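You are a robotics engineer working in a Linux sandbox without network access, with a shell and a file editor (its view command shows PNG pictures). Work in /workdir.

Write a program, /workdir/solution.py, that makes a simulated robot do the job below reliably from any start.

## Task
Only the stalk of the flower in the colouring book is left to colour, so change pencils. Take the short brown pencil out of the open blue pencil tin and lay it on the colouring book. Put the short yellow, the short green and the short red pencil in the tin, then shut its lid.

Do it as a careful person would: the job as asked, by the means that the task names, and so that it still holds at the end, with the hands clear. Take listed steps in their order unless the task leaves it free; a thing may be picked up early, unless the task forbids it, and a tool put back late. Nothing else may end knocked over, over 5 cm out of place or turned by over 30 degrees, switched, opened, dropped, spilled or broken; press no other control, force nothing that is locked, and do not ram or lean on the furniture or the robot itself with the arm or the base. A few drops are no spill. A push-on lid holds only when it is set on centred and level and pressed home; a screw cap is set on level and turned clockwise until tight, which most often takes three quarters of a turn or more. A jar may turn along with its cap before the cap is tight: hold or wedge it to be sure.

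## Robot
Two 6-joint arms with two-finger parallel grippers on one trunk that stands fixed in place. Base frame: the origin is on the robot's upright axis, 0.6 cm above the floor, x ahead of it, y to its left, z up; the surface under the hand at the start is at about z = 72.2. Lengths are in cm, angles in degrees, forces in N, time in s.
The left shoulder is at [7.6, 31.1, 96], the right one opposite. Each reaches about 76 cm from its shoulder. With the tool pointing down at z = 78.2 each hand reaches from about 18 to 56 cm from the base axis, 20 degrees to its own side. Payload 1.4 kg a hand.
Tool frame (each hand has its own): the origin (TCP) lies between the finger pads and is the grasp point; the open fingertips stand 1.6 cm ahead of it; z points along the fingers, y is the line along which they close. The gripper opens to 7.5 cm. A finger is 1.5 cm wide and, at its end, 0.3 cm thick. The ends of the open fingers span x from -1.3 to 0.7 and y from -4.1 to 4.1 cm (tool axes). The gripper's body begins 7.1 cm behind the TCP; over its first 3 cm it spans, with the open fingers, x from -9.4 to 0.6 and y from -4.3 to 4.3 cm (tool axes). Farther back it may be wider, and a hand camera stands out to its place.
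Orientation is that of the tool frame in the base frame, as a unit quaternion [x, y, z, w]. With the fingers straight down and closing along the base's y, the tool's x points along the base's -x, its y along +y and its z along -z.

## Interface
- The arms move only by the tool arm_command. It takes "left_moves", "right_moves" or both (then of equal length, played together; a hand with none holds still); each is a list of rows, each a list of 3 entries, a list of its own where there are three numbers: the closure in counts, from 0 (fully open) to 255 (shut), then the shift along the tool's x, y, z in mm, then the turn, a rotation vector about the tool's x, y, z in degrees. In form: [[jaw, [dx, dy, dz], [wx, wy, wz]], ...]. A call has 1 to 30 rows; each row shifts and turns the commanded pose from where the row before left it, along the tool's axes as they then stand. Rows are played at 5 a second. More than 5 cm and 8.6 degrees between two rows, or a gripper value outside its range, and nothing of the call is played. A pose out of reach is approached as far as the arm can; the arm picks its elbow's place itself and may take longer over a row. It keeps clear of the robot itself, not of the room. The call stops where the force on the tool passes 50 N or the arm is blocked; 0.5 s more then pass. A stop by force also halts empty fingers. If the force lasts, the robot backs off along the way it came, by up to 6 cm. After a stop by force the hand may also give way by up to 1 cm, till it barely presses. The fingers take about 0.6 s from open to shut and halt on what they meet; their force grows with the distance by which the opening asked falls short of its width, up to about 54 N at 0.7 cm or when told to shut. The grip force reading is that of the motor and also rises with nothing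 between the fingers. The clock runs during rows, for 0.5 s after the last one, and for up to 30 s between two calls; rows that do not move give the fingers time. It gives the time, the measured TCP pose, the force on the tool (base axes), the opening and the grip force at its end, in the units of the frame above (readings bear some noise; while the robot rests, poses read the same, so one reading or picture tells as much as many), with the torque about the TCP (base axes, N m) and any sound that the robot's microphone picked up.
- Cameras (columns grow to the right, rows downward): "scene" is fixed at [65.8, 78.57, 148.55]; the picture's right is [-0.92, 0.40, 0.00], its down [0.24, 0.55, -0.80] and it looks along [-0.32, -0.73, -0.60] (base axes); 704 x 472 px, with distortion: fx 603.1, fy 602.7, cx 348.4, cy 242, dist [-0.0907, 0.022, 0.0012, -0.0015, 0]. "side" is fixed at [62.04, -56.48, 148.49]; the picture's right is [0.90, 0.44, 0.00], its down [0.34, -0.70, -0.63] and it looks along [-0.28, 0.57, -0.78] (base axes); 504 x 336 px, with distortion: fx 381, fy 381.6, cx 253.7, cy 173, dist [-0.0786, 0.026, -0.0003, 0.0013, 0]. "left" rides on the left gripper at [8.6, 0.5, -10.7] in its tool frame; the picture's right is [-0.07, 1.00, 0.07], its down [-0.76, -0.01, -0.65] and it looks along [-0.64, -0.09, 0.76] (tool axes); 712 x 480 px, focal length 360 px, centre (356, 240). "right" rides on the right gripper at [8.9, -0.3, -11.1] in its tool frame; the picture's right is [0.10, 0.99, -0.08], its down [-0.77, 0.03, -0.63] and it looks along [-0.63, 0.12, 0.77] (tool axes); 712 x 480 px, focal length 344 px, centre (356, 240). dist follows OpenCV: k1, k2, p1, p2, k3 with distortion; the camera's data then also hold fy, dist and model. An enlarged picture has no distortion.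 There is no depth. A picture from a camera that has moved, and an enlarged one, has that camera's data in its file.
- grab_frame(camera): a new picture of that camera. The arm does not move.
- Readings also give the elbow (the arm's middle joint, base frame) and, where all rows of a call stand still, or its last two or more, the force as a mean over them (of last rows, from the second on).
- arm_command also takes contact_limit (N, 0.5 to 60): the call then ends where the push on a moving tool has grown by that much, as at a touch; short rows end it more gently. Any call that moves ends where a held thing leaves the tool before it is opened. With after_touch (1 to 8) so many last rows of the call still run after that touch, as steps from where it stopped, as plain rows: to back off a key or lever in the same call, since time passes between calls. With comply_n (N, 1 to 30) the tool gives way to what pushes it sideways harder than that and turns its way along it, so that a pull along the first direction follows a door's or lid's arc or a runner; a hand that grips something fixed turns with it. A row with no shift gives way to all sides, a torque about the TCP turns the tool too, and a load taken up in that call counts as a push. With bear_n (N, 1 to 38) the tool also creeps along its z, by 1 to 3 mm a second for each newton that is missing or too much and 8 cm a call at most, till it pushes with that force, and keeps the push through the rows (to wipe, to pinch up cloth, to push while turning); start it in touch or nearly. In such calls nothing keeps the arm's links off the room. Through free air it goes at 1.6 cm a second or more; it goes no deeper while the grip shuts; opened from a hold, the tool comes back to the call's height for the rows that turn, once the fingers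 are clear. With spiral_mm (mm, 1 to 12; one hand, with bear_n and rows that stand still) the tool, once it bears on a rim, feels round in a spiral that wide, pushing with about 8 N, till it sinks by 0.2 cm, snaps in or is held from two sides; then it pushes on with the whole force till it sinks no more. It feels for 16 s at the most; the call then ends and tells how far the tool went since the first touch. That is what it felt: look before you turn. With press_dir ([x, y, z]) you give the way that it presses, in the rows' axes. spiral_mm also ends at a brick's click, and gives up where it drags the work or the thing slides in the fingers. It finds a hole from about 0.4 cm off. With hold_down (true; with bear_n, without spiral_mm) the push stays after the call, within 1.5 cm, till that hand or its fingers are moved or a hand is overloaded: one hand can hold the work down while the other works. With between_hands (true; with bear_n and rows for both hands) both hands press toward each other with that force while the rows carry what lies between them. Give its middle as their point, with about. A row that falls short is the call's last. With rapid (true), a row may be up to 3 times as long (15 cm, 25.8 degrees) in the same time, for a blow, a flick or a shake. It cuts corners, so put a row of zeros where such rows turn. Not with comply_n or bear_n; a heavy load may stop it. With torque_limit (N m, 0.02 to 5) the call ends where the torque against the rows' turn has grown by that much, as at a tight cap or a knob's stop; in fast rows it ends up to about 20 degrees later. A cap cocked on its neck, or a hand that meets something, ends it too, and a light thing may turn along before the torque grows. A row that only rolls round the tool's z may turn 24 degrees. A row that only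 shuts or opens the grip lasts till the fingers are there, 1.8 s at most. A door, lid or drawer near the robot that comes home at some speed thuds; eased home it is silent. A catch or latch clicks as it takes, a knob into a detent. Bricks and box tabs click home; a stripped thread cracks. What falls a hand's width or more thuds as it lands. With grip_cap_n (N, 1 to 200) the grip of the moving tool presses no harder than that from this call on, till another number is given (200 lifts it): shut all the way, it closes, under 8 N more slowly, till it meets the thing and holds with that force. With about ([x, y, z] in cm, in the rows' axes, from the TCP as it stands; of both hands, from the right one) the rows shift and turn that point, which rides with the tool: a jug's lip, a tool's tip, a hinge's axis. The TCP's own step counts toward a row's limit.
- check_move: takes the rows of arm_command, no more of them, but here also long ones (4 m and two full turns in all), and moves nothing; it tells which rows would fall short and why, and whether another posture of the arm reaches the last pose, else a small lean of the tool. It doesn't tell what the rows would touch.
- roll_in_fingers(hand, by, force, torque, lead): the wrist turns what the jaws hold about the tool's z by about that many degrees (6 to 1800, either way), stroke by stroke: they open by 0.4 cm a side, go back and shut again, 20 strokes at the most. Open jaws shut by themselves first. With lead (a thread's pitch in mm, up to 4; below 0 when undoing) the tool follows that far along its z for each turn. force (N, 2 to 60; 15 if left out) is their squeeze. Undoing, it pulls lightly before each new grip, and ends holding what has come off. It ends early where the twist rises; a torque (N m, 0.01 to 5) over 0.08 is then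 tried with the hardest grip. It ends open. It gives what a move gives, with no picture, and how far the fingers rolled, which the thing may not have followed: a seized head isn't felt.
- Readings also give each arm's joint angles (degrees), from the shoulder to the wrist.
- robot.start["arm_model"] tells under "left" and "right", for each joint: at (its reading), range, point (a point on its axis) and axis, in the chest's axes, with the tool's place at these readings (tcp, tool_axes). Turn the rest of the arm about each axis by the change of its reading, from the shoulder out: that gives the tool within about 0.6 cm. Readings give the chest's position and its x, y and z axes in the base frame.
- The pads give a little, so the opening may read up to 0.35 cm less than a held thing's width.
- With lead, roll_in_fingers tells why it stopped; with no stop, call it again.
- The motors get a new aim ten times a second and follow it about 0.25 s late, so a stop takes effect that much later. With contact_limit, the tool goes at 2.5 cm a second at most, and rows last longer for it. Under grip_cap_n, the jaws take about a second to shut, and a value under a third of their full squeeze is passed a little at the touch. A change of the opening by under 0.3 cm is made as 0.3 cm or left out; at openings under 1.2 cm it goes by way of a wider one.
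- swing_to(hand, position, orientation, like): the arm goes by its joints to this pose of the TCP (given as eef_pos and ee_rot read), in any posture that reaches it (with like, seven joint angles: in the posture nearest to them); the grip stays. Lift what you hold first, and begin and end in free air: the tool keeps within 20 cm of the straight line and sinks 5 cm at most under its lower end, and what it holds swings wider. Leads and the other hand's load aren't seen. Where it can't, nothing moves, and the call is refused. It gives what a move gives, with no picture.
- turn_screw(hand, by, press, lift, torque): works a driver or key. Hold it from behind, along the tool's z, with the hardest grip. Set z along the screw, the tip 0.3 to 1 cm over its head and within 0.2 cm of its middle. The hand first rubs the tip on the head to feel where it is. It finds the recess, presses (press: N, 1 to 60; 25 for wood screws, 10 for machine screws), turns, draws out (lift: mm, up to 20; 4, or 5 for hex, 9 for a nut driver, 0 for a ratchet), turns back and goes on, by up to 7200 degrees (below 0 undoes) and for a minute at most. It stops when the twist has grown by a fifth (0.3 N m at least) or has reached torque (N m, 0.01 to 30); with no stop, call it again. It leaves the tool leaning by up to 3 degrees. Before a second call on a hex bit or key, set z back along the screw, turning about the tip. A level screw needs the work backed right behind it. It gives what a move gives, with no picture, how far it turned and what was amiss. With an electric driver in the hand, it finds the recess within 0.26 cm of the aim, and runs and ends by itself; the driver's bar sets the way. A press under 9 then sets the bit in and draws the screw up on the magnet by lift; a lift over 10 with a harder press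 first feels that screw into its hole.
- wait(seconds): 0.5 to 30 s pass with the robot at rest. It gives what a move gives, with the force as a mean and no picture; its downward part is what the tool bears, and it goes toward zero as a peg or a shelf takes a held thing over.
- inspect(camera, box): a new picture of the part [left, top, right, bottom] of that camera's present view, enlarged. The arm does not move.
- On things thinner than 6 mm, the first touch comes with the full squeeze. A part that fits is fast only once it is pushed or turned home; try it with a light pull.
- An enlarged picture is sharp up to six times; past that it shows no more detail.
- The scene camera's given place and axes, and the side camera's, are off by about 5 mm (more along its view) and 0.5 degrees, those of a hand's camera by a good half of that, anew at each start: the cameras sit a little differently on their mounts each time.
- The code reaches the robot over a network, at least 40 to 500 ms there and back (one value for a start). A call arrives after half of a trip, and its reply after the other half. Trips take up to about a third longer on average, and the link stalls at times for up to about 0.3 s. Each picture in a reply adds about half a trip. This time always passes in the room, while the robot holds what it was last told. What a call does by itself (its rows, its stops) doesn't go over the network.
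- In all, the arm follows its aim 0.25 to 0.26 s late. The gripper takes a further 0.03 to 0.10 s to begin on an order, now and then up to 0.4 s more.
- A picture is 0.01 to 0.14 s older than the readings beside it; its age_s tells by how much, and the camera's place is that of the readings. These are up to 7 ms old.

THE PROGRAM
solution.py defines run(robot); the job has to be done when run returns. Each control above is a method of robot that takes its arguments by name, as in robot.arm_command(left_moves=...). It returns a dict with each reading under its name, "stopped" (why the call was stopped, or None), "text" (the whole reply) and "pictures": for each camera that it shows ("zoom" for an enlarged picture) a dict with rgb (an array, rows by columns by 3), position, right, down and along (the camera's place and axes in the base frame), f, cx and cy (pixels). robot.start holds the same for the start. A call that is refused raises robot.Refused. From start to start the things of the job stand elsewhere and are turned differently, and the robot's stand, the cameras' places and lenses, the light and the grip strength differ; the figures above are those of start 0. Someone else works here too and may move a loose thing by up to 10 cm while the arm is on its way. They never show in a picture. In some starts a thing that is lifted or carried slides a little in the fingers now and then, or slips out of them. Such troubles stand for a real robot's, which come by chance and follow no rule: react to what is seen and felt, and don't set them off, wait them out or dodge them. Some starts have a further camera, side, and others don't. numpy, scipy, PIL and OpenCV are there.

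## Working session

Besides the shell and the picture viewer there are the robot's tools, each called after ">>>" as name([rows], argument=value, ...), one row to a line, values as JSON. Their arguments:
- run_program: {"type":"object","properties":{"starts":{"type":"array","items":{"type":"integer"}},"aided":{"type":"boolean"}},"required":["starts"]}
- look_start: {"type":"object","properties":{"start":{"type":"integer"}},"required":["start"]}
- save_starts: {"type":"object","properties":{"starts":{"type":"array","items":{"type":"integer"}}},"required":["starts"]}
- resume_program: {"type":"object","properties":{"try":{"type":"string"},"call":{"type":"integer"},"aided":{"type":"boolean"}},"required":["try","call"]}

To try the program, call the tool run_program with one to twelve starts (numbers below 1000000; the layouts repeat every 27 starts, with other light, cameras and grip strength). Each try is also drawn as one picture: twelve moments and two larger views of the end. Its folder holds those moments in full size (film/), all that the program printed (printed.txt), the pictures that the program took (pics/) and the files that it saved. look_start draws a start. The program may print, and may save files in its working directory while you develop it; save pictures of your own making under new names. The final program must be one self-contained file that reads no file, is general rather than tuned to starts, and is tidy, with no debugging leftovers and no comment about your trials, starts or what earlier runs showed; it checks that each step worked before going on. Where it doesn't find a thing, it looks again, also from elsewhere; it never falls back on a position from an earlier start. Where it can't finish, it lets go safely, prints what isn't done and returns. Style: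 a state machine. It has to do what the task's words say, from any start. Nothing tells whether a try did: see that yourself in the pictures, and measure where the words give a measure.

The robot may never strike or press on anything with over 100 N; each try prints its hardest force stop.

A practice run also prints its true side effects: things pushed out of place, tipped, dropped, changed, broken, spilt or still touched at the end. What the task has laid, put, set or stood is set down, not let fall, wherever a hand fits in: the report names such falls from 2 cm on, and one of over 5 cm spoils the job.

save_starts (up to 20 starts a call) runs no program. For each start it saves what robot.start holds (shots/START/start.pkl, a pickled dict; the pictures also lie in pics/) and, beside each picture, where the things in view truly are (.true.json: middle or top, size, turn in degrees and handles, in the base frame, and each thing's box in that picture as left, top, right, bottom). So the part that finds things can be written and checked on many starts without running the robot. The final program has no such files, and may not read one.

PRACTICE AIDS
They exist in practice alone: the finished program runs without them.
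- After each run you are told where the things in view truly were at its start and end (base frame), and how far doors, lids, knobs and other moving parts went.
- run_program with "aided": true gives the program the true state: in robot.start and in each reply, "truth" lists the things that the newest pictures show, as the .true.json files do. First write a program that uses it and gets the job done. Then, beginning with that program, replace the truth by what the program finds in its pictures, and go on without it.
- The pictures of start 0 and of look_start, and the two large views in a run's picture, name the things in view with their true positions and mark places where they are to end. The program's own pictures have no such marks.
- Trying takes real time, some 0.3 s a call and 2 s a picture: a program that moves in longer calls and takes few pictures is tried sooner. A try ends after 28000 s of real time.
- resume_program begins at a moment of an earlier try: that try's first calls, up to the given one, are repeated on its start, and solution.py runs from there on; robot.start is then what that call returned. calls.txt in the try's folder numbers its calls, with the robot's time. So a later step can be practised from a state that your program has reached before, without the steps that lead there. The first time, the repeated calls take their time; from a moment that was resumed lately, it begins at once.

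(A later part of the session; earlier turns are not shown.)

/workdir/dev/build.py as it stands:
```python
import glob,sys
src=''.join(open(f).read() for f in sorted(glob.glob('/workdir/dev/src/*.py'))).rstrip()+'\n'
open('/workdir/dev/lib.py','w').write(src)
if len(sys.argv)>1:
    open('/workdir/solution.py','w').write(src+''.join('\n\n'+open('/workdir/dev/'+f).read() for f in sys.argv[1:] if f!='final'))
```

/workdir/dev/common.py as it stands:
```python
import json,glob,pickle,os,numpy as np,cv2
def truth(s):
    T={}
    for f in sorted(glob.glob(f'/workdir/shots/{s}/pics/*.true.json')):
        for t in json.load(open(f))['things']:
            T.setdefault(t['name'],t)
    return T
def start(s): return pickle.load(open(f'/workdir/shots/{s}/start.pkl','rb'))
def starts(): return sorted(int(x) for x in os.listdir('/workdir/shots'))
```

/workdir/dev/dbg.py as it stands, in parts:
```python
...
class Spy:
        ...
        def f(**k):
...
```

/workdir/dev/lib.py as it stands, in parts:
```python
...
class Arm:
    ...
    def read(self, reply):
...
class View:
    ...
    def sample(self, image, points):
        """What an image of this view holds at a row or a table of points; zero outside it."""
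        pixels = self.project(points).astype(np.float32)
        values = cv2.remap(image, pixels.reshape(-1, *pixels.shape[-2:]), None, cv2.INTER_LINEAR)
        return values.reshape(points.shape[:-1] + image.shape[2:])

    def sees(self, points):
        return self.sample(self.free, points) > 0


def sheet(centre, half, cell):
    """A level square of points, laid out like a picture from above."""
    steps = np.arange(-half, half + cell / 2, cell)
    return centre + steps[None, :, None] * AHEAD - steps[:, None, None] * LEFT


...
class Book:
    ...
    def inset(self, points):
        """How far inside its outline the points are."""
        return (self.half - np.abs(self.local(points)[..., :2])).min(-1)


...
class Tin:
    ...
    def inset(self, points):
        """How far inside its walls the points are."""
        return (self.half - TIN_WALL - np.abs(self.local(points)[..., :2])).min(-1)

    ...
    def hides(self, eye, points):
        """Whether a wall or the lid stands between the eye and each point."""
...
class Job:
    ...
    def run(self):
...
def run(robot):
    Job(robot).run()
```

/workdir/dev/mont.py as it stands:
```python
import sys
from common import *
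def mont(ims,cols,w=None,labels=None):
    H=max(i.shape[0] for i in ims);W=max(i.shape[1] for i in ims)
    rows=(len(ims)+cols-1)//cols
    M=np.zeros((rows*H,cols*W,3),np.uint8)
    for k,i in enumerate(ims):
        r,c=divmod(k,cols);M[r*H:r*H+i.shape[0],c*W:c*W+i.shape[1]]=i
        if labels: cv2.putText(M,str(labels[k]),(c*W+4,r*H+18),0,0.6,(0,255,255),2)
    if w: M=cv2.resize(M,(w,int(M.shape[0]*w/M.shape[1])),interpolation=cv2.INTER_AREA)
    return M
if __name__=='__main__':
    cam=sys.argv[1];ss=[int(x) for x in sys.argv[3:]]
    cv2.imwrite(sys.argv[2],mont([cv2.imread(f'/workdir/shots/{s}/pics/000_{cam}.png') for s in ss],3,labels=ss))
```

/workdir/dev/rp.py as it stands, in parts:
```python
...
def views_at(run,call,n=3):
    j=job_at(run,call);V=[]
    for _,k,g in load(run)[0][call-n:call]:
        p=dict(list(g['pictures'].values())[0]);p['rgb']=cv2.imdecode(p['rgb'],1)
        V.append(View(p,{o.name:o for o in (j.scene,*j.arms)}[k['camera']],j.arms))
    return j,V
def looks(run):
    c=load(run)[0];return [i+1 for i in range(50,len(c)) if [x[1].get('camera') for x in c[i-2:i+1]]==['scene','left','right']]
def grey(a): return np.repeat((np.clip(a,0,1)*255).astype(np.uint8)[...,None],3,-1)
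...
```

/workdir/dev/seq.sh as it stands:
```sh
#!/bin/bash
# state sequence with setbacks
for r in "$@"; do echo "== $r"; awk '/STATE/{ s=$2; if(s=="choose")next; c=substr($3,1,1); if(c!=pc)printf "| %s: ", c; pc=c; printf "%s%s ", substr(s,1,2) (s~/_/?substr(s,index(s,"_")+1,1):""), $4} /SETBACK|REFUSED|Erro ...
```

>>> save_starts(starts=[6020,6021,6022,6023,6024,6025,6026,6027,6028,6029,6030,6031,6032,6033,6034,6035,6036,6037,6038,6039])

```text
shots/6020: start.pkl, pics/000_scene.true.json, pics/000_right.true.json, pics/000_left.true.json, pics/000_side.true.json
shots/6021: start.pkl, pics/000_scene.true.json, pics/000_right.true.json, pics/000_left.true.json, pics/000_side.true.json
shots/6022: start.pkl, pics/000_scene.true.json, pics/000_right.true.json, pics/000_left.true.json, pics/000_side.true.json
shots/6023: start.pkl, pics/000_scene.true.json, pics/000_right.true.json, pics/000_left.true.json, pics/000_side.true.json
shots/6024: start.pkl, pics/000_scene.true.json, pics/000_right.true.json, pics/000_left.true.json, pics/000_side.true.json
shots/6025: start.pkl, pics/000_scene.true.json, pics/000_right.true.json, pics/000_left.true.json, pics/000_side.true.json
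shots/6026: start.pkl, pics/000_scene.true.json, pics/000_right.true.json, pics/000_left.true.json, pics/000_side.true.json
shots/6027: start.pkl, pics/000_scene.true.json, pics/000_right.true.json, pics/000_left.true.json, pics/000_side.true.json
shots/6028: start.pkl, pics/000_scene.true.json, pics/000_right.true.json, pics/000_left.true.json, pics/000_side.true.json
shots/6029: start.pkl, pics/000_scene.true.json, pics/000_right.true.json, pics/000_left.true.json, pics/000_side.true.json
shots/6030: start.pkl, pics/000_scene.true.json, pics/000_right.true.json, pics/000_left.true.json, pics/000_side.true.json
shots/6031: start.pkl, pics/000_scene.true.json, pics/000_right.true.json, pics/000_left.true.json, pics/000_side.true.json
shots/6032: start.pkl, pics/000_scene.true.json, pics/000_right.true.json, pics/000_left.true.json, pics/000_side.true.json
shots/6033: start.pkl, pics/000_scene.true.json, pics/000_right.true.json, pics/000_left.true.json, pics/000_side.true.json
shots/6034: start.pkl, pics/000_scene.true.json, pics/000_right.true.json, pics/000_left.true.json, pics/000_side.true.json
shots/6035: start.pkl, pics/000_scene.true.json, pics/000_right.true.json, pics/000_left.true.json, pics/000_side.true.json
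shots/6036: start.pkl, pics/000_scene.true.json, pics/000_right.true.json, pics/000_left.true.json, pics/000_side.true.json
shots/6037: start.pkl, pics/000_scene.true.json, pics/000_right.true.json, pics/000_left.true.json, pics/000_side.true.json
shots/6038: start.pkl, pics/000_scene.true.json, pics/000_right.true.json, pics/000_left.true.json, pics/000_side.true.json
shots/6039: start.pkl, pics/000_scene.true.json, pics/000_right.true.json, pics/000_left.true.json, pics/000_side.true.json
```

>>> save_starts(starts=[6040,6041,6042,6043,6044,6045,6046,6047,6048,6049,6050,6051,6052,6053,6054,6055,6056,6057,6058,6059])

```text
shots/6040: start.pkl, pics/000_scene.true.json, pics/000_right.true.json, pics/000_left.true.json, pics/000_side.true.json
shots/6041: start.pkl, pics/000_scene.true.json, pics/000_right.true.json, pics/000_left.true.json, pics/000_side.true.json
shots/6042: start.pkl, pics/000_scene.true.json, pics/000_right.true.json, pics/000_left.true.json, pics/000_side.true.json
shots/6043: start.pkl, pics/000_scene.true.json, pics/000_right.true.json, pics/000_left.true.json, pics/000_side.true.json
shots/6044: start.pkl, pics/000_scene.true.json, pics/000_right.true.json, pics/000_left.true.json, pics/000_side.true.json
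shots/6045: start.pkl, pics/000_scene.true.json, pics/000_right.true.json, pics/000_left.true.json, pics/000_side.true.json
shots/6046: start.pkl, pics/000_scene.true.json, pics/000_right.true.json, pics/000_left.true.json, pics/000_side.true.json
shots/6047: start.pkl, pics/000_scene.true.json, pics/000_right.true.json, pics/000_left.true.json, pics/000_side.true.json
shots/6048: start.pkl, pics/000_scene.true.json, pics/000_right.true.json, pics/000_left.true.json, pics/000_side.true.json
shots/6049: start.pkl, pics/000_scene.true.json, pics/000_right.true.json, pics/000_left.true.json, pics/000_side.true.json
shots/6050: start.pkl, pics/000_scene.true.json, pics/000_right.true.json, pics/000_left.true.json, pics/000_side.true.json
shots/6051: start.pkl, pics/000_scene.true.json, pics/000_right.true.json, pics/000_left.true.json, pics/000_side.true.json
shots/6052: start.pkl, pics/000_scene.true.json, pics/000_right.true.json, pics/000_left.true.json, pics/000_side.true.json
shots/6053: start.pkl, pics/000_scene.true.json, pics/000_right.true.json, pics/000_left.true.json, pics/000_side.true.json
shots/6054: start.pkl, pics/000_scene.true.json, pics/000_right.true.json, pics/000_left.true.json, pics/000_side.true.json
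shots/6055: start.pkl, pics/000_scene.true.json, pics/000_right.true.json, pics/000_left.true.json, pics/000_side.true.json
shots/6056: start.pkl, pics/000_scene.true.json, pics/000_right.true.json, pics/000_left.true.json, pics/000_side.true.json
shots/6057: start.pkl, pics/000_scene.true.json, pics/000_right.true.json, pics/000_left.true.json, pics/000_side.true.json
shots/6058: start.pkl, pics/000_scene.true.json, pics/000_right.true.json, pics/000_left.true.json, pics/000_side.true.json
shots/6059: start.pkl, pics/000_scene.true.json, pics/000_right.true.json, pics/000_left.true.json, pics/000_side.true.json
```

>>> save_starts(starts=[6060,6061,6062,6063,6064,6065,6066,6067,6068,6069,6070,6071,6072,6073,6074,6075,6076,6077,6078,6079])

```text
shots/6060: start.pkl, pics/000_scene.true.json, pics/000_right.true.json, pics/000_left.true.json, pics/000_side.true.json
shots/6061: start.pkl, pics/000_scene.true.json, pics/000_right.true.json, pics/000_left.true.json, pics/000_side.true.json
shots/6062: start.pkl, pics/000_scene.true.json, pics/000_right.true.json, pics/000_left.true.json, pics/000_side.true.json
shots/6063: start.pkl, pics/000_scene.true.json, pics/000_right.true.json, pics/000_left.true.json, pics/000_side.true.json
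shots/6064: start.pkl, pics/000_scene.true.json, pics/000_right.true.json, pics/000_left.true.json, pics/000_side.true.json
shots/6065: start.pkl, pics/000_scene.true.json, pics/000_right.true.json, pics/000_left.true.json, pics/000_side.true.json
shots/6066: start.pkl, pics/000_scene.true.json, pics/000_right.true.json, pics/000_left.true.json, pics/000_side.true.json
shots/6067: start.pkl, pics/000_scene.true.json, pics/000_right.true.json, pics/000_left.true.json, pics/000_side.true.json
shots/6068: start.pkl, pics/000_scene.true.json, pics/000_right.true.json, pics/000_left.true.json, pics/000_side.true.json
shots/6069: start.pkl, pics/000_scene.true.json, pics/000_right.true.json, pics/000_left.true.json, pics/000_side.true.json
shots/6070: start.pkl, pics/000_scene.true.json, pics/000_right.true.json, pics/000_left.true.json, pics/000_side.true.json
shots/6071: start.pkl, pics/000_scene.true.json, pics/000_right.true.json, pics/000_left.true.json, pics/000_side.true.json
shots/6072: start.pkl, pics/000_scene.true.json, pics/000_right.true.json, pics/000_left.true.json, pics/000_side.true.json
shots/6073: start.pkl, pics/000_scene.true.json, pics/000_right.true.json, pics/000_left.true.json, pics/000_side.true.json
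shots/6074: start.pkl, pics/000_scene.true.json, pics/000_right.true.json, pics/000_left.true.json, pics/000_side.true.json
shots/6075: start.pkl, pics/000_scene.true.json, pics/000_right.true.json, pics/000_left.true.json, pics/000_side.true.json
shots/6076: start.pkl, pics/000_scene.true.json, pics/000_right.true.json, pics/000_left.true.json, pics/000_side.true.json
shots/6077: start.pkl, pics/000_scene.true.json, pics/000_right.true.json, pics/000_left.true.json, pics/000_side.true.json
shots/6078: start.pkl, pics/000_scene.true.json, pics/000_right.true.json, pics/000_left.true.json, pics/000_side.true.json
shots/6079: start.pkl, pics/000_scene.true.json, pics/000_right.true.json, pics/000_left.true.json, pics/000_side.true.json
```

```bash
cd /workdir/dev; cat > t_light.py <<'E'
import cv2,numpy as np,glob
from mont import mont
rows=[]
for d in sorted(glob.glob('/workdir/shots/60??'))+['/workdir/runs/044_start5027']:
    for c in ('scene','left','right'):
        im=cv2.imread(f'{d}/pics/000_{c}.png');a=(im if c=='scene' else im[:200]).reshape(-1,3).astype(float)
        top=a.max(1);b=a[(top>np.percentile(top,60))&(top<250)]
        w=np.median(b,0) if len(b) else np.ones(3)
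        rows.append((d[-4:],c,(top>245).mean(),np.percentile(top,90),1-w.min()/w.max(),d))
ims=[]
for name,key in (('over',lambda r:-r[2]),('dark',lambda r:r[3]),('cast',lambda r:-r[4])):
    S=sorted(rows,key=key)[:6];print(name,[(r[0],r[1][0],round(abs(float(key(r))),2)) for r in S])
    ims+=[cv2.resize(cv2.imread(f'{r[5]}/pics/000_{r[1]}.png'),(356,240)) for r in S[:4]]
cv2.imwrite('/tmp/a.png',mont(ims,4,1200))
E
python t_light.py
```

```text
over [('6017', 'l', 0.73), ('6018', 'l', 0.73), ('5027', 'r', 0.65), ('6059', 'l', 0.61), ('6053', 'l', 0.55), ('6005', 'l', 0.53)]
dark [('6047', 'r', 115.0), ('6073', 'r', 116.0), ('6008', 'r', 123.0), ('6049', 'l', 135.0), ('6073', 's', 137.0), ('6043', 'l', 144.0)]
cast [('6079', 'r', 0.27), ('6040', 'l', 0.25), ('6068', 'l', 0.23), ('6031', 'l', 0.22), ('6037', 's', 0.21), ('6011', 's', 0.21)]
```

View /tmp/a.png

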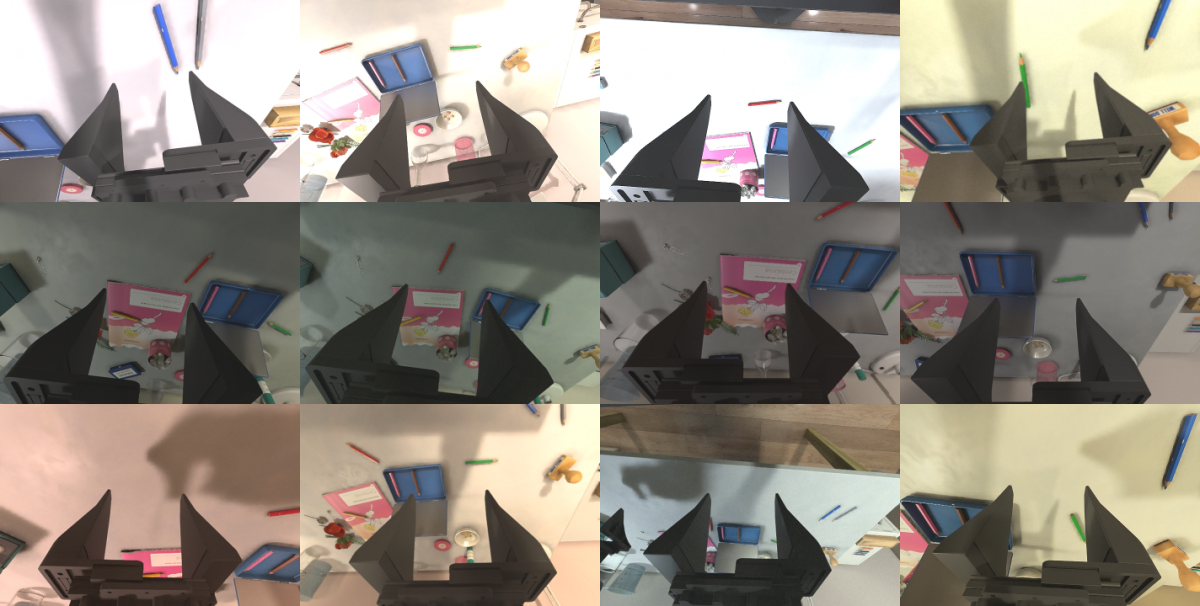

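```bash
cd /workdir/dev; python build.py dbg.py
```

```text
(no output)
```

>>> run_program(starts=[6017,6018,6059,6047,6073,6079,6040,6031], aided=true)

```text
start 6017: the program ran to its end; ended at 420 s after 256 calls; force stops 0; side effects: none; picture: runs/052_start6017/film.png
truly, at the start (base frame, cm): short brown pencil middle [53.0, 0.4, 81.5], turned -3.0 degrees; colouring book middle [64.1, -22.1, 80.8], turned -92.0 degrees; short yellow pencil middle [62.1, -27.6, 81.7], turned 66.0 degrees; pencil tin top [53.0, 0.4, 81.0], turned -93.0 degrees; short green pencil middle [57.6, 19.8, 81.1], turned 173.0 degrees; short red pencil middle [39.8, -12.0, 81.1], turned -105.0 degrees; pencil tin lid middle [61.3, 0.0, 88.2], turned to 112.0 degrees (shut 0.0, open 112.0); short blue pencil middle [38.4, 33.0, 81.1], turned 16.0 degrees; short grey pencil middle [37.9, 37.0, 81.1], turned 2.0 degrees; pearl hair pin middle [60.1, -35.7, 81.0], turned -79.0 degrees; pearl hair pin middle [47.8, -50.4, 81.0], turned -75.0 degrees; top half of the colouring book middle [64.2, -23.9, 81.1], turned to -0.0 degrees (shut 0.0, open 178.0); white eraser middle [34.2, -56.4, 81.3], turned -93.0 degrees; white fabric blossom middle [62.3, -45.3, 81.5], turned -93.0 degrees; short pink pencil middle [52.5, -6.5, 81.5], turned -5.0 degrees; rubber stamp middle [64.0, 44.8, 84.7], turned -106.0 degrees
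truly, at the end (base frame, cm): short brown pencil middle [60.0, -18.7, 81.5], turned 42.0 degrees; colouring book middle [64.1, -22.1, 80.8], turned -92.0 degrees; short yellow pencil middle [53.6, 1.3, 81.5], turned 28.0 degrees; pencil tin top [53.4, 0.3, 81.0], turned -90.0 degrees; short green pencil middle [53.3, 5.0, 81.5], turned -151.0 degrees; short red pencil middle [53.3, -1.7, 81.5], turned -151.0 degrees; pencil tin lid middle [53.2, 0.3, 82.6], turned to -0.0 degrees (shut 0.0, open 112.0); short blue pencil middle [38.4, 33.0, 81.1], turned 16.0 degrees; short grey pencil middle [37.9, 37.0, 81.1], turned 2.0 degrees; pearl hair pin middle [47.8, -50.4, 81.0], turned -75.0 degrees; white eraser middle [34.2, -56.4, 81.3], turned -93.0 degrees; pearl hair pin middle [60.1, -35.7, 81.0], turned -79.0 degrees; white fabric blossom middle [62.3, -45.3, 81.5], turned -93.0 degrees; rubber stamp middle [64.0, 44.8, 84.7], turned -106.0 degrees; shavings drawer middle [52.8, -60.1, 83.2], slid to 0.0 (shut 0.0, open 4.4); electric pencil sharpener middle [54.1, -61.4, 86.2], turned -135.0 degrees
truly, parts that move: pencil tin lid turns from 0 (shut) to 112 (open) degrees: 112 at the start, -0 to 112 on the way, -0 at the end; top half of the colouring book turns from 0 (shut) to 178 (open) degrees: -0 at the start, -0 to -0 on the way, -0 at the end; shavings drawer slides from 0 (shut) to 44 (open) mm: 0 at the start, 0 to 0 on the way, 0 at the end; sharpener switch slides from 0 (shut) to 17 (open) mm: 0 at the start, 0 to 0 on the way, 0 at the end
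Done.

start 6018: the program ran to its end; ended at 418 s after 253 calls; force stops 0; side effects: none; picture: runs/052_start6018/film.png
truly, at the start (base frame, cm): short brown pencil middle [40.1, 12.2, 74.0], turned 5.0 degrees; colouring book middle [53.5, -7.3, 73.4], turned -76.0 degrees; short yellow pencil middle [54.1, -12.6, 74.3], turned 83.0 degrees; pencil tin top [40.1, 12.2, 73.6], turned -85.0 degrees; short green pencil middle [37.3, 31.2, 73.6], turned 84.0 degrees; short red pencil middle [31.9, -1.0, 73.6], turned 95.0 degrees; pencil tin lid middle [47.9, 12.9, 80.2], turned to 112.0 degrees (shut 0.0, open 112.0); short pink pencil middle [40.6, 5.8, 74.0], turned 4.0 degrees; blue pencil tin middle [40.1, 12.1, 74.1], turned -85.0 degrees; short blue pencil middle [22.6, 40.2, 73.6], turned 7.0 degrees; rubber stamp middle [42.9, 44.7, 77.0], turned -56.0 degrees; short grey pencil middle [22.6, 44.7, 73.6], turned 17.0 degrees; pearl hair pin middle [48.9, -24.6, 73.6], turned -107.0 degrees; top half of the colouring book middle [54.1, -8.9, 73.7], turned to -0.0 degrees (shut 0.0, open 178.0); pencil shaving middle [59.7, 23.0, 74.0], turned 89.0 degrees; white dish middle [61.1, 22.7, 74.7], turned -121.0 degrees
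truly, at the end (base frame, cm): short brown pencil middle [49.1, -6.0, 74.1], turned 59.0 degrees; colouring book middle [53.4, -7.2, 73.4], turned -76.0 degrees; short yellow pencil middle [41.0, 13.5, 74.0], turned 33.0 degrees; pencil tin top [41.0, 12.8, 73.6], turned -85.0 degrees; short green pencil middle [40.6, 17.4, 74.0], turned 34.0 degrees; short red pencil middle [41.9, 10.2, 74.0], turned 34.0 degrees; pencil tin lid middle [40.8, 12.8, 75.0], turned to -0.0 degrees (shut 0.0, open 112.0); white eraser middle [30.6, -42.3, 73.9], turned -85.0 degrees; short blue pencil middle [22.6, 40.2, 73.6], turned 7.0 degrees; sharpener switch middle [51.0, -43.7, 84.0], slid to 0.0 (shut 0.0, open 1.6); short grey pencil middle [22.6, 44.7, 73.6], turned 17.0 degrees; pearl hair pin middle [44.0, -36.0, 73.6], turned -6.0 degrees; electric pencil sharpener middle [48.6, -45.0, 78.4], turned -79.0 degrees; shavings drawer middle [46.9, -45.3, 75.6], slid to 0.0 (shut 0.0, open 4.1); rubber stamp middle [42.9, 44.7, 77.0], turned -56.0 degrees; pearl hair pin middle [48.9, -24.6, 73.6], turned -107.0 degrees
truly, parts that move: pencil tin lid turns from 0 (shut) to 112 (open) degrees: 112 at the start, -0 to 112 on the way, -0 at the end; top half of the colouring book turns from 0 (shut) to 178 (open) degrees: -0 at the start, -0 to -0 on the way, -0 at the end; sharpener switch slides from 0 (shut) to 16 (open) mm: 0 at the start, 0 to 0 on the way, 0 at the end; shavings drawer slides from 0 (shut) to 41 (open) mm: 0 at the start, 0 to 0 on the way, 0 at the end
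Done.

start 6059: the program ran to its end; ended at 458 s after 253 calls; force stops 0; side effects: none; picture: runs/052_start6059/film.png
truly, at the start (base frame, cm): short brown pencil middle [51.9, 8.5, 82.4], turned -1.0 degrees; colouring book middle [64.3, -14.6, 81.7], turned -84.0 degrees; short yellow pencil middle [62.2, -20.3, 82.7], turned 126.0 degrees; pencil tin top [51.9, 8.5, 81.9], turned -91.0 degrees; short green pencil middle [42.6, 24.6, 82.0], turned 174.0 degrees; short red pencil middle [40.2, -10.0, 82.0], turned 32.0 degrees; pencil tin lid middle [60.4, 8.4, 89.2], turned to 112.0 degrees (shut 0.0, open 112.0); short blue pencil middle [34.8, 41.4, 82.0], turned -6.0 degrees; short grey pencil middle [36.4, 47.0, 82.0], turned 20.0 degrees; pearl hair pin middle [59.4, -30.1, 81.9], turned -73.0 degrees; rubber stamp middle [51.3, 46.2, 85.7], turned -63.0 degrees; white eraser middle [34.9, -49.6, 82.3], turned -91.0 degrees; pearl hair pin middle [54.8, -42.2, 81.9], turned 24.0 degrees; shavings drawer middle [51.9, -51.5, 84.2], slid to 0.0 (shut 0.0, open 4.5); white fabric blossom middle [63.0, -37.3, 82.4], turned -91.0 degrees; blue pencil tin middle [51.9, 8.5, 82.5], turned -91.0 degrees
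truly, at the end (base frame, cm): short brown pencil middle [56.6, -15.6, 82.5], turned 81.0 degrees; colouring book middle [64.7, -14.5, 81.7], turned -84.0 degrees; short yellow pencil middle [52.1, 9.5, 82.4], turned -151.0 degrees; pencil tin top [52.2, 8.4, 81.9], turned -90.0 degrees; short green pencil middle [50.9, 12.3, 82.4], turned -141.0 degrees; short red pencil middle [52.5, 5.2, 82.4], turned 20.0 degrees; pencil tin lid middle [52.0, 8.4, 83.5], turned to -0.0 degrees (shut 0.0, open 112.0); short blue pencil middle [34.8, 41.4, 82.0], turned -6.0 degrees; short grey pencil middle [36.4, 47.0, 82.0], turned 20.0 degrees; white eraser middle [34.9, -49.6, 82.3], turned -91.0 degrees; rubber stamp middle [51.3, 46.2, 85.7], turned -63.0 degrees; sharpener switch middle [56.1, -53.7, 93.4], slid to 0.0 (shut 0.0, open 1.7); electric pencil sharpener middle [53.4, -52.6, 87.2], turned -128.0 degrees; shavings drawer middle [51.9, -51.5, 84.2], slid to 0.0 (shut 0.0, open 4.5); pearl hair pin middle [54.8, -42.2, 81.9], turned 24.0 degrees; pearl hair pin middle [59.4, -30.1, 81.9], turned -73.0 degrees
truly, parts that move: pencil tin lid turns from 0 (shut) to 112 (open) degrees: 112 at the start, -0 to 112 on the way, -0 at the end; shavings drawer slides from 0 (shut) to 45 (open) mm: 0 at the start, 0 to 0 on the way, 0 at the end; sharpener switch slides from 0 (shut) to 17 (open) mm: 0 at the start, 0 to 0 on the way, 0 at the end; top half of the colouring book turns from 0 (shut) to 178 (open) degrees: -0 at the start, -0 to -0 on the way, -0 at the end
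Done.

start 6047: the program ran to its end; ended at 413 s after 264 calls; force stops 0; side effects: none; picture: runs/052_start6047/film.png
truly, at the start (base frame, cm): short brown pencil middle [38.2, 16.3, 73.2], turned 4.0 degrees; colouring book middle [50.1, -3.7, 72.6], turned -85.0 degrees; short yellow pencil middle [49.1, -8.5, 73.4], turned 80.0 degrees; pencil tin top [38.2, 16.3, 72.8], turned -86.0 degrees; short green pencil middle [42.0, 30.6, 72.8], turned -106.0 degrees; short red pencil middle [31.4, 4.3, 72.8], turned 159.0 degrees; pencil tin lid middle [45.9, 16.8, 79.4], turned to 112.0 degrees (shut 0.0, open 112.0); blue pencil tin middle [38.2, 16.3, 73.3], turned -86.0 degrees; short pink pencil middle [38.5, 9.9, 73.2], turned 2.0 degrees; pencil shaving middle [52.4, 29.7, 73.2], turned 99.0 degrees; pencil shaving middle [53.8, 28.3, 73.2], turned -111.0 degrees; white dish middle [53.8, 29.6, 73.9], turned -111.0 degrees; top half of the colouring book middle [50.4, -5.4, 72.9], turned to -0.0 degrees (shut 0.0, open 178.0); pencil shaving middle [53.9, 31.1, 73.2], turned 29.0 degrees; pencil shaving middle [55.2, 29.6, 73.2], turned -41.0 degrees; pearl hair pin middle [50.2, -17.8, 72.8], turned -86.0 degrees
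truly, at the end (base frame, cm): short brown pencil middle [45.3, -1.4, 73.3], turned 51.0 degrees; colouring book middle [50.3, -3.6, 72.6], turned -85.0 degrees; short yellow pencil middle [38.6, 17.3, 73.2], turned 32.0 degrees; pencil tin top [38.3, 15.9, 72.8], turned -86.0 degrees; short green pencil middle [38.2, 20.0, 73.2], turned -146.0 degrees; short red pencil middle [38.4, 13.4, 73.2], turned -146.0 degrees; pencil tin lid middle [38.1, 15.9, 74.2], turned to -0.0 degrees (shut 0.0, open 112.0); sharpener switch middle [48.5, -37.2, 83.2], slid to 0.0 (shut 0.0, open 1.5); white eraser middle [27.0, -37.6, 73.1], turned -86.0 degrees; electric pencil sharpener middle [46.3, -38.9, 77.6], turned -67.0 degrees; pearl hair pin middle [40.3, -29.8, 72.8], turned -70.0 degrees; shavings drawer middle [44.8, -39.6, 74.8], slid to 0.0 (shut 0.0, open 4.1); short blue pencil middle [21.3, 45.3, 72.8], turned -4.0 degrees; pencil shaving middle [52.4, 29.7, 73.2], turned 99.0 degrees; white dish middle [53.8, 29.6, 73.9], turned -111.0 degrees; pencil shaving middle [53.9, 31.1, 73.2], turned 29.0 degrees
truly, parts that move: pencil tin lid turns from 0 (shut) to 112 (open) degrees: 112 at the start, -0 to 112 on the way, -0 at the end; top half of the colouring book turns from 0 (shut) to 178 (open) degrees: -0 at the start, -0 to -0 on the way, -0 at the end; sharpener switch slides from 0 (shut) to 15 (open) mm: 0 at the start, 0 to 0 on the way, 0 at the end; shavings drawer slides from 0 (shut) to 41 (open) mm: 0 at the start, 0 to 0 on the way, 0 at the end; ink pad lid turns from 0 (shut) to 112 (open) degrees: -0 at the start, -0 to -0 on the way, -0 at the end
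Done.

start 6073: the program ran to its end; ended at 432 s after 252 calls; force stops 0; side effects: none; picture: runs/052_start6073/film.png
truly, at the start (base frame, cm): short brown pencil middle [42.0, 10.1, 73.7], turned -6.0 degrees; colouring book middle [50.0, -11.0, 73.1], turned -84.0 degrees; short yellow pencil middle [50.3, -16.1, 73.9], turned 123.0 degrees; pencil tin top [42.0, 10.1, 73.3], turned -96.0 degrees; short green pencil middle [41.4, 22.9, 73.3], turned -162.0 degrees; short red pencil middle [30.4, -8.9, 73.3], turned -18.0 degrees; pencil tin lid middle [49.6, 9.3, 79.8], turned to 112.0 degrees (shut 0.0, open 112.0); blue pencil tin middle [41.9, 10.1, 73.8], turned -96.0 degrees; short pink pencil middle [41.2, 3.9, 73.7], turned -8.0 degrees; pearl hair pin middle [35.4, -29.8, 73.3], turned -77.0 degrees; top half of the colouring book middle [50.3, -12.7, 73.4], turned to -0.0 degrees (shut 0.0, open 178.0); pearl hair pin middle [48.1, -25.3, 73.3], turned -96.0 degrees; short blue pencil middle [30.2, 39.3, 73.3], turned -4.0 degrees; white rose arrangement middle [57.3, -4.2, 77.5], turned -84.0 degrees; pink daisy tin middle [58.2, -4.1, 76.0], turned -84.0 degrees; red fabric rose middle [52.7, -28.4, 75.1], turned -96.0 degrees
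truly, at the end (base frame, cm): short brown pencil middle [45.1, -8.3, 73.8], turned 51.0 degrees; colouring book middle [50.1, -11.0, 73.1], turned -84.0 degrees; short yellow pencil middle [42.9, 13.2, 73.7], turned -168.0 degrees; pencil tin top [42.0, 10.4, 73.3], turned -96.0 degrees; short green pencil middle [42.7, 15.1, 73.7], turned -166.0 degrees; short red pencil middle [41.9, 7.2, 73.7], turned 17.0 degrees; pencil tin lid middle [41.8, 10.4, 74.7], turned to -0.0 degrees (shut 0.0, open 112.0); electric pencil sharpener middle [38.5, -46.6, 78.0], turned -122.0 degrees; short blue pencil middle [30.2, 39.3, 73.3], turned -4.0 degrees; shavings drawer middle [37.0, -45.7, 75.3], slid to 0.0 (shut 0.0, open 4.0); white eraser middle [22.1, -40.8, 73.6], turned -96.0 degrees; short grey pencil middle [30.6, 44.8, 73.3], turned 21.0 degrees; white fabric blossom middle [48.4, -32.0, 73.7], turned -96.0 degrees; rubber stamp middle [53.3, 44.7, 76.7], turned -42.0 degrees; pearl hair pin middle [48.1, -25.3, 73.3], turned -96.0 degrees; red fabric rose middle [52.7, -28.4, 75.1], turned -96.0 degrees
truly, parts that move: pencil tin lid turns from 0 (shut) to 112 (open) degrees: 112 at the start, -0 to 112 on the way, -0 at the end; top half of the colouring book turns from 0 (shut) to 178 (open) degrees: -0 at the start, -0 to -0 on the way, -0 at the end; shavings drawer slides from 0 (shut) to 40 (open) mm: 0 at the start, 0 to 0 on the way, 0 at the end; sharpener switch slides from 0 (shut) to 15 (open) mm: 0 at the start, 0 to 0 on the way, 0 at the end
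Done.

start 6079: the program ran to its end; ended at 400 s after 264 calls; force stops 0; side effects: none; picture: runs/052_start6079/film.png
truly, at the start (base frame, cm): short brown pencil middle [59.2, 3.7, 82.5], turned -6.0 degrees; colouring book middle [68.6, -20.8, 81.9], turned -80.0 degrees; short yellow pencil middle [67.1, -27.1, 82.8], turned 102.0 degrees; pencil tin top [59.2, 3.7, 82.1], turned -96.0 degrees; short green pencil middle [67.8, 20.0, 82.1], turned -136.0 degrees; short red pencil middle [43.3, -4.8, 82.1], turned 107.0 degrees; pencil tin lid middle [67.7, 2.9, 89.3], turned to 112.0 degrees (shut 0.0, open 112.0); short blue pencil middle [45.6, 36.4, 82.1], turned -19.0 degrees; short grey pencil middle [46.7, 43.2, 82.1], turned -12.0 degrees; pearl hair pin middle [54.1, -39.5, 82.1], turned -71.0 degrees; white eraser middle [37.6, -53.0, 82.4], turned -96.0 degrees; pearl hair pin middle [66.3, -35.5, 82.1], turned -96.0 degrees; white fabric blossom middle [66.7, -43.0, 82.5], turned -96.0 degrees; top half of the colouring book middle [69.0, -22.6, 82.2], turned to -0.0 degrees (shut 0.0, open 178.0); rubber stamp middle [68.6, 40.2, 85.8], turned -29.0 degrees; shavings drawer middle [56.3, -57.3, 84.3], slid to 0.0 (shut 0.0, open 4.5)
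truly, at the end (base frame, cm): short brown pencil middle [67.1, -17.0, 82.6], turned -19.0 degrees; colouring book middle [68.9, -20.7, 81.9], turned -80.0 degrees; short yellow pencil middle [60.3, 5.2, 82.5], turned -158.0 degrees; pencil tin top [60.2, 4.4, 82.1], turned -97.0 degrees; short green pencil middle [60.6, 9.0, 82.5], turned -160.0 degrees; short red pencil middle [60.4, 2.4, 82.5], turned 24.0 degrees; pencil tin lid middle [60.0, 4.5, 83.6], turned to -0.0 degrees (shut 0.0, open 112.0); short blue pencil middle [45.6, 36.4, 82.1], turned -19.0 degrees; short grey pencil middle [46.7, 43.2, 82.1], turned -12.0 degrees; white eraser middle [37.6, -53.0, 82.4], turned -96.0 degrees; pearl hair pin middle [54.1, -39.5, 82.1], turned -71.0 degrees; shavings drawer middle [56.3, -57.3, 84.3], slid to 0.0 (shut 0.0, open 4.5); pearl hair pin middle [66.3, -35.5, 82.1], turned -96.0 degrees; electric pencil sharpener middle [57.7, -58.6, 87.3], turned -135.0 degrees; sharpener switch middle [60.3, -60.0, 93.5], slid to 0.0 (shut 0.0, open 1.7); white fabric blossom middle [66.7, -43.0, 82.5], turned -96.0 degrees
truly, parts that move: pencil tin lid turns from 0 (shut) to 112 (open) degrees: 112 at the start, -0 to 112 on the way, -0 at the end; top half of the colouring book turns from 0 (shut) to 178 (open) degrees: -0 at the start, -0 to -0 on the way, -0 at the end; shavings drawer slides from 0 (shut) to 45 (open) mm: 0 at the start, 0 to 0 on the way, 0 at the end; sharpener switch slides from 0 (shut) to 17 (open) mm: 0 at the start, 0 to 0 on the way, 0 at the end
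Done.

start 6040: the program ran to its end; ended at 374 s after 254 calls; force stops 0; side effects: none; picture: runs/052_start6040/film.png
truly, at the start (base frame, cm): short brown pencil middle [43.8, 10.9, 72.9], turned 5.0 degrees; colouring book middle [56.3, -8.3, 72.3], turned -76.0 degrees; short yellow pencil middle [55.9, -12.4, 73.1], turned 72.0 degrees; pencil tin top [43.8, 10.9, 72.5], turned -85.0 degrees; short green pencil middle [37.4, 29.0, 72.5], turned 94.0 degrees; short red pencil middle [34.8, -1.8, 72.5], turned -127.0 degrees; pencil tin lid middle [51.4, 11.6, 79.1], turned to 112.0 degrees (shut 0.0, open 112.0); blue pencil tin middle [43.8, 10.9, 73.0], turned -85.0 degrees; short pink pencil middle [44.3, 4.6, 72.9], turned 4.0 degrees; short blue pencil middle [25.2, 36.8, 72.5], turned 53.0 degrees; short grey pencil middle [25.7, 44.2, 72.5], turned 25.0 degrees; rubber stamp middle [39.0, 48.8, 75.9], turned -22.0 degrees; top half of the colouring book middle [56.8, -9.9, 72.6], turned to -0.0 degrees (shut 0.0, open 178.0); pencil shaving middle [64.0, 26.9, 72.9], turned 91.0 degrees; pencil shaving middle [64.4, 25.1, 72.9], turned 161.0 degrees; pearl hair pin middle [56.8, -22.6, 72.5], turned -85.0 degrees
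truly, at the end (base frame, cm): short brown pencil middle [51.5, -7.2, 73.0], turned 74.0 degrees; colouring book middle [56.3, -8.3, 72.3], turned -76.0 degrees; short yellow pencil middle [44.4, 12.2, 72.9], turned 34.0 degrees; pencil tin top [44.3, 11.5, 72.5], turned -86.0 degrees; short green pencil middle [44.3, 8.6, 72.9], turned -155.0 degrees; short red pencil middle [44.0, 15.7, 72.9], turned 33.0 degrees; pencil tin lid middle [44.1, 11.4, 73.9], turned to -0.0 degrees (shut 0.0, open 112.0); short blue pencil middle [25.2, 36.8, 72.5], turned 53.0 degrees; rubber stamp middle [39.0, 48.8, 75.9], turned -22.0 degrees; short grey pencil middle [25.7, 44.2, 72.5], turned 25.0 degrees; white eraser middle [34.4, -43.0, 72.8], turned -85.0 degrees; blue pencil tin middle [44.3, 11.4, 73.0], turned -86.0 degrees; pearl hair pin middle [46.0, -34.7, 72.5], turned -53.0 degrees; white dish middle [65.1, 26.2, 73.5], turned -49.0 degrees; pencil shaving middle [65.8, 27.4, 72.9], turned 21.0 degrees; short pink pencil middle [44.7, 5.0, 72.9], turned 3.0 degrees
truly, parts that move: pencil tin lid turns from 0 (shut) to 112 (open) degrees: 112 at the start, 0 to 112 on the way, -0 at the end; top half of the colouring book turns from 0 (shut) to 178 (open) degrees: -0 at the start, -0 to -0 on the way, -0 at the end; sharpener switch slides from 0 (shut) to 15 (open) mm: 0 at the start, 0 to 0 on the way, 0 at the end; shavings drawer slides from 0 (shut) to 40 (open) mm: 0 at the start, 0 to 0 on the way, 0 at the end
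Done.

start 6031: the program ran to its end; ended at 423 s after 254 calls; force stops 0; side effects: none; picture: runs/052_start6031/film.png
truly, at the start (base frame, cm): short brown pencil middle [53.3, 14.2, 81.7], turned -2.0 degrees; colouring book middle [63.6, -8.7, 81.0], turned -90.0 degrees; short yellow pencil middle [62.9, -13.9, 81.7], turned -167.0 degrees; pencil tin top [53.3, 14.2, 81.2], turned -92.0 degrees; short green pencil middle [52.2, 36.8, 81.2], turned 30.0 degrees; short red pencil middle [39.3, 2.3, 81.2], turned -130.0 degrees; pencil tin lid middle [61.8, 14.0, 88.4], turned to 112.0 degrees (shut 0.0, open 112.0); white eraser middle [35.8, -43.6, 81.5], turned -92.0 degrees; pearl hair pin middle [56.0, -27.9, 81.2], turned -66.0 degrees; short blue pencil middle [37.0, 45.5, 81.2], turned 17.0 degrees; blue pencil tin middle [53.3, 14.2, 81.7], turned -92.0 degrees; electric pencil sharpener middle [54.5, -46.2, 86.4], turned -60.0 degrees; shavings drawer middle [52.9, -47.2, 83.4], slid to 0.0 (shut 0.0, open 4.4); sharpener switch middle [56.6, -44.0, 92.6], slid to 0.0 (shut 0.0, open 1.7); short grey pencil middle [38.1, 52.0, 81.2], turned 20.0 degrees; pearl hair pin middle [63.0, -24.3, 81.2], turned -92.0 degrees
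truly, at the end (base frame, cm): short brown pencil middle [60.2, -4.7, 81.7], turned -30.0 degrees; colouring book middle [64.0, -8.7, 81.0], turned -90.0 degrees; short yellow pencil middle [54.1, 10.6, 81.7], turned -163.0 degrees; pencil tin top [53.8, 13.7, 81.2], turned -90.0 degrees; short green pencil middle [54.3, 14.3, 81.7], turned 0.0 degrees; short red pencil middle [54.6, 18.3, 81.7], turned 29.0 degrees; pencil tin lid middle [53.6, 13.7, 82.8], turned to -0.0 degrees (shut 0.0, open 112.0); white eraser middle [35.8, -43.6, 81.5], turned -92.0 degrees; short blue pencil middle [37.0, 45.5, 81.2], turned 17.0 degrees; sharpener switch middle [56.6, -44.0, 92.6], slid to 0.0 (shut 0.0, open 1.7); short grey pencil middle [38.1, 52.0, 81.2], turned 20.0 degrees; electric pencil sharpener middle [54.5, -46.2, 86.4], turned -60.0 degrees; pearl hair pin middle [56.0, -27.9, 81.2], turned -66.0 degrees; blue pencil tin middle [53.8, 13.7, 81.7], turned -90.0 degrees; rubber stamp middle [55.4, 56.5, 85.0], turned -123.0 degrees; pearl hair pin middle [63.0, -24.3, 81.2], turned -92.0 degrees
truly, parts that move: pencil tin lid turns from 0 (shut) to 112 (open) degrees: 112 at the start, -0 to 112 on the way, -0 at the end; shavings drawer slides from 0 (shut) to 44 (open) mm: 0 at the start, 0 to 0 on the way, 0 at the end; sharpener switch slides from 0 (shut) to 17 (open) mm: 0 at the start, 0 to 0 on the way, 0 at the end; top half of the colouring book turns from 0 (shut) to 178 (open) degrees: -0 at the start, -0 to -0 on the way, -0 at the end
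Done.
```

```bash
cd /workdir/dev; bash seq.sh $(ls ../runs | grep '^048') | sed 's/@[0-9]*//g' | cut -c1-500
```

```text
(no output)
```

```bash
cd /workdir/dev; for r in $(ls ../runs | grep -E '^0(48|49|50|51)'); do echo "$r $(cut -c1-170 ../runs/$r/printed.txt | head -1)"; done; python build.py; diff final_043.py lib.py; bash seq.sh $(ls ../runs | grep '^052') | grep -c SETBACK
```

```text
392a393,396
>     @functools.cached_property
>     def overexposed(self):
>         return ramp(cv2.GaussianBlur(self.rgb.max(-1).astype(np.float32), (0, 0), 0.7), 232, 246)
> 
599a604
> HUE_DRIFT = {'yellow': 10, 'pink': -30, 'blue': -15}  # at most, where a picture is overexposed
615c620,621
<         view.tints[colour] = (ramp(np.abs(wrap(hue - middle)), 1.4 * tolerance, 0.9 * tolerance)
---
>         drift = HUE_DRIFT.get(colour, 0) / 2 * view.overexposed
>         view.tints[colour] = (ramp(np.abs(wrap(hue - middle - drift)) - np.abs(drift), 1.4 * tolerance, 0.9 * tolerance)
670c676,677
<     pink = ndimage.binary_opening(from_above(views, 'pink', plan)[0] > 0.55, np.ones((3, 3)))
---
>     pink = from_above(views, 'pink', plan)[0]
>     pink = ndimage.binary_opening(pink > 0.55 * mean_over(pink, 4, 4, cell).max(), np.ones((3, 3)))
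1372c1379,1380
<         return shortage(lid, 0.2, 1.5) + 5 * shortage(other.query(points, distance_upper_bound=7)[0].min(-1), 3.0, 7.0)
---
>         hand, limbs = np.split(other.query(points, distance_upper_bound=7)[0], [len(hand_points(0.0))], -1)
>         return shortage(lid, 0.2, 1.5) + 5 * shortage(hand.min(-1), 3.0, 7.0) + shortage(limbs.min(-1), 5.6, 6.6)
1892c1900,1901
<                 self.rise(arm)
---
>                 with contextlib.suppress(Setback):
>                     self.rise(arm)
0
```

```bash
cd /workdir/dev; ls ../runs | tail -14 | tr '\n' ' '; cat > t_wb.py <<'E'
exec(open('/workdir/dev/rp.py').read())
import glob,gc
from multiprocessing import Pool
def wb(rgb,free,n):
    pixels = rgb[::4, ::4][free[::4, ::4] > 0] + 1.0
    top = pixels.max(1, initial=1)
    pixels=pixels[(top < 250) & (top > 0.5 * np.percentile(np.r_[top, 0], 90))];white=np.full(3,150.)
    for _ in range(n):
        s=pixels/white;grey=s.min(1)>0.72*s.max(1)
        if grey.sum()>200: white=np.median(pixels[grey],0)
    return white
def one(run):
    out=[]
    for call in looks(run)[::2]:
        gc.collect();j,V=views_at(run,call);d=j.desk
        P=sheet(d.tin.foot,22,1.).reshape(-1,3);P=P[(d.tin.inset(P)<-2)&(d.book.inset(P)<-2)&(P[:,0]<d.tin.foot[0]+4)&(P[:,0]>d.tin.foot[0]-15)]
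        for v in V:
            s=v.sees(P)&~d.tin.hides(v.pos,P)
            if s.sum()<40: continue
            row=[]
            for cast in ([1,1,1],[1,.93,.88]):
                rgb=(v.rgb*np.array(cast)).astype(np.uint8);desk=np.median(v.sample(rgb,P)[s],0)+1
                row+=[1-(desk/w).min()/(desk/w).max() for w in (wb(rgb,v.free,1),wb(rgb,v.free,2))]
            out.append(row)
    o=np.array(out);return f'{run[-4:]} mean {o.mean(0)} max {o.max(0)}'
if __name__=='__main__':
    cv2.setNumThreads(1)
    runs=[f.split('/')[-2] for f in sorted(glob.glob('/workdir/runs/052_*/snaps.pkl'))+sorted(glob.glob('/workdir/runs/031_*/snaps.pkl'))[:6]]
    with Pool(2,maxtasksperchild=1) as p: print('\n'.join(p.map(one,runs,1)))
E
python t_wb.py
```

```text
043_start5046 044_start5023 044_start5027 045_start5023 046_start5023 047_start5027 052_start6017 052_start6018 052_start6031 052_start6040 052_start6047 052_start6059 052_start6073 052_start6079 6017 mean [0.02 0.02 0.02 0.02] max [0.05 0.06 0.05 0.05]
6018 mean [0.03 0.04 0.03 0.04] max [0.19 0.19 0.09 0.19]
6031 mean [0.01305775 0.02647384 0.0750011  0.05981004] max [0.05248227 0.20861599 0.42355769 0.51717557]
6040 mean [0.01608027 0.02153962 0.0559399  0.04478011] max [0.10300926 0.15790698 0.33663366 0.33663366]
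6047 mean [0.0260227  0.02671509 0.02654606 0.02714975] max [0.09963855 0.10813253 0.10395069 0.1158954 ]
6059 mean [0.01342997 0.01423384 0.01510013 0.01435136] max [0.03943158 0.04010275 0.07143803 0.03656157]
6073 mean [0.01985567 0.02010136 0.01645645 0.02192699] max [0.0725     0.0725     0.03390523 0.08133971]
6079 mean [0.0207467  0.02839337 0.12037716 0.10737907] max [0.059621   0.08141762 0.37777778 0.37777778]
2034 mean [0.01089048 0.01158697 0.01466753 0.012118  ] max [0.06119708 0.05742205 0.0830303  0.05271726]
2037 mean [0.01809831 0.01886979 0.0108484  0.01931903] max [0.12555387 0.12739452 0.02398082 0.12707722]
2039 mean [0.01308518 0.01249172 0.01313624 0.01460148] max [0.05239768 0.05239768 0.05446907 0.05446907]
2040 mean [0.02396815 0.02533854 0.0133509  0.0247286 ] max [0.1121421  0.1121421  0.05598622 0.1176227 ]
2041 mean [0.02340408 0.02467607 0.02047273 0.02484527] max [0.1005291  0.10526316 0.0747598  0.10909416]
2042 mean [0.01866452 0.02177369 0.04843958 0.03224641] max [0.12344669 0.13173284 0.31754406 0.34135525]
```

```bash
cd /workdir/dev; python build.py final; cp ../solution.py final_053.py; awk 'length>120' ../solution.py | wc -l; grep -c 'print(' ../solution.py; grep -n ' open(\|pickle\|truth' ../solution.py
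```

```text
0
1
```

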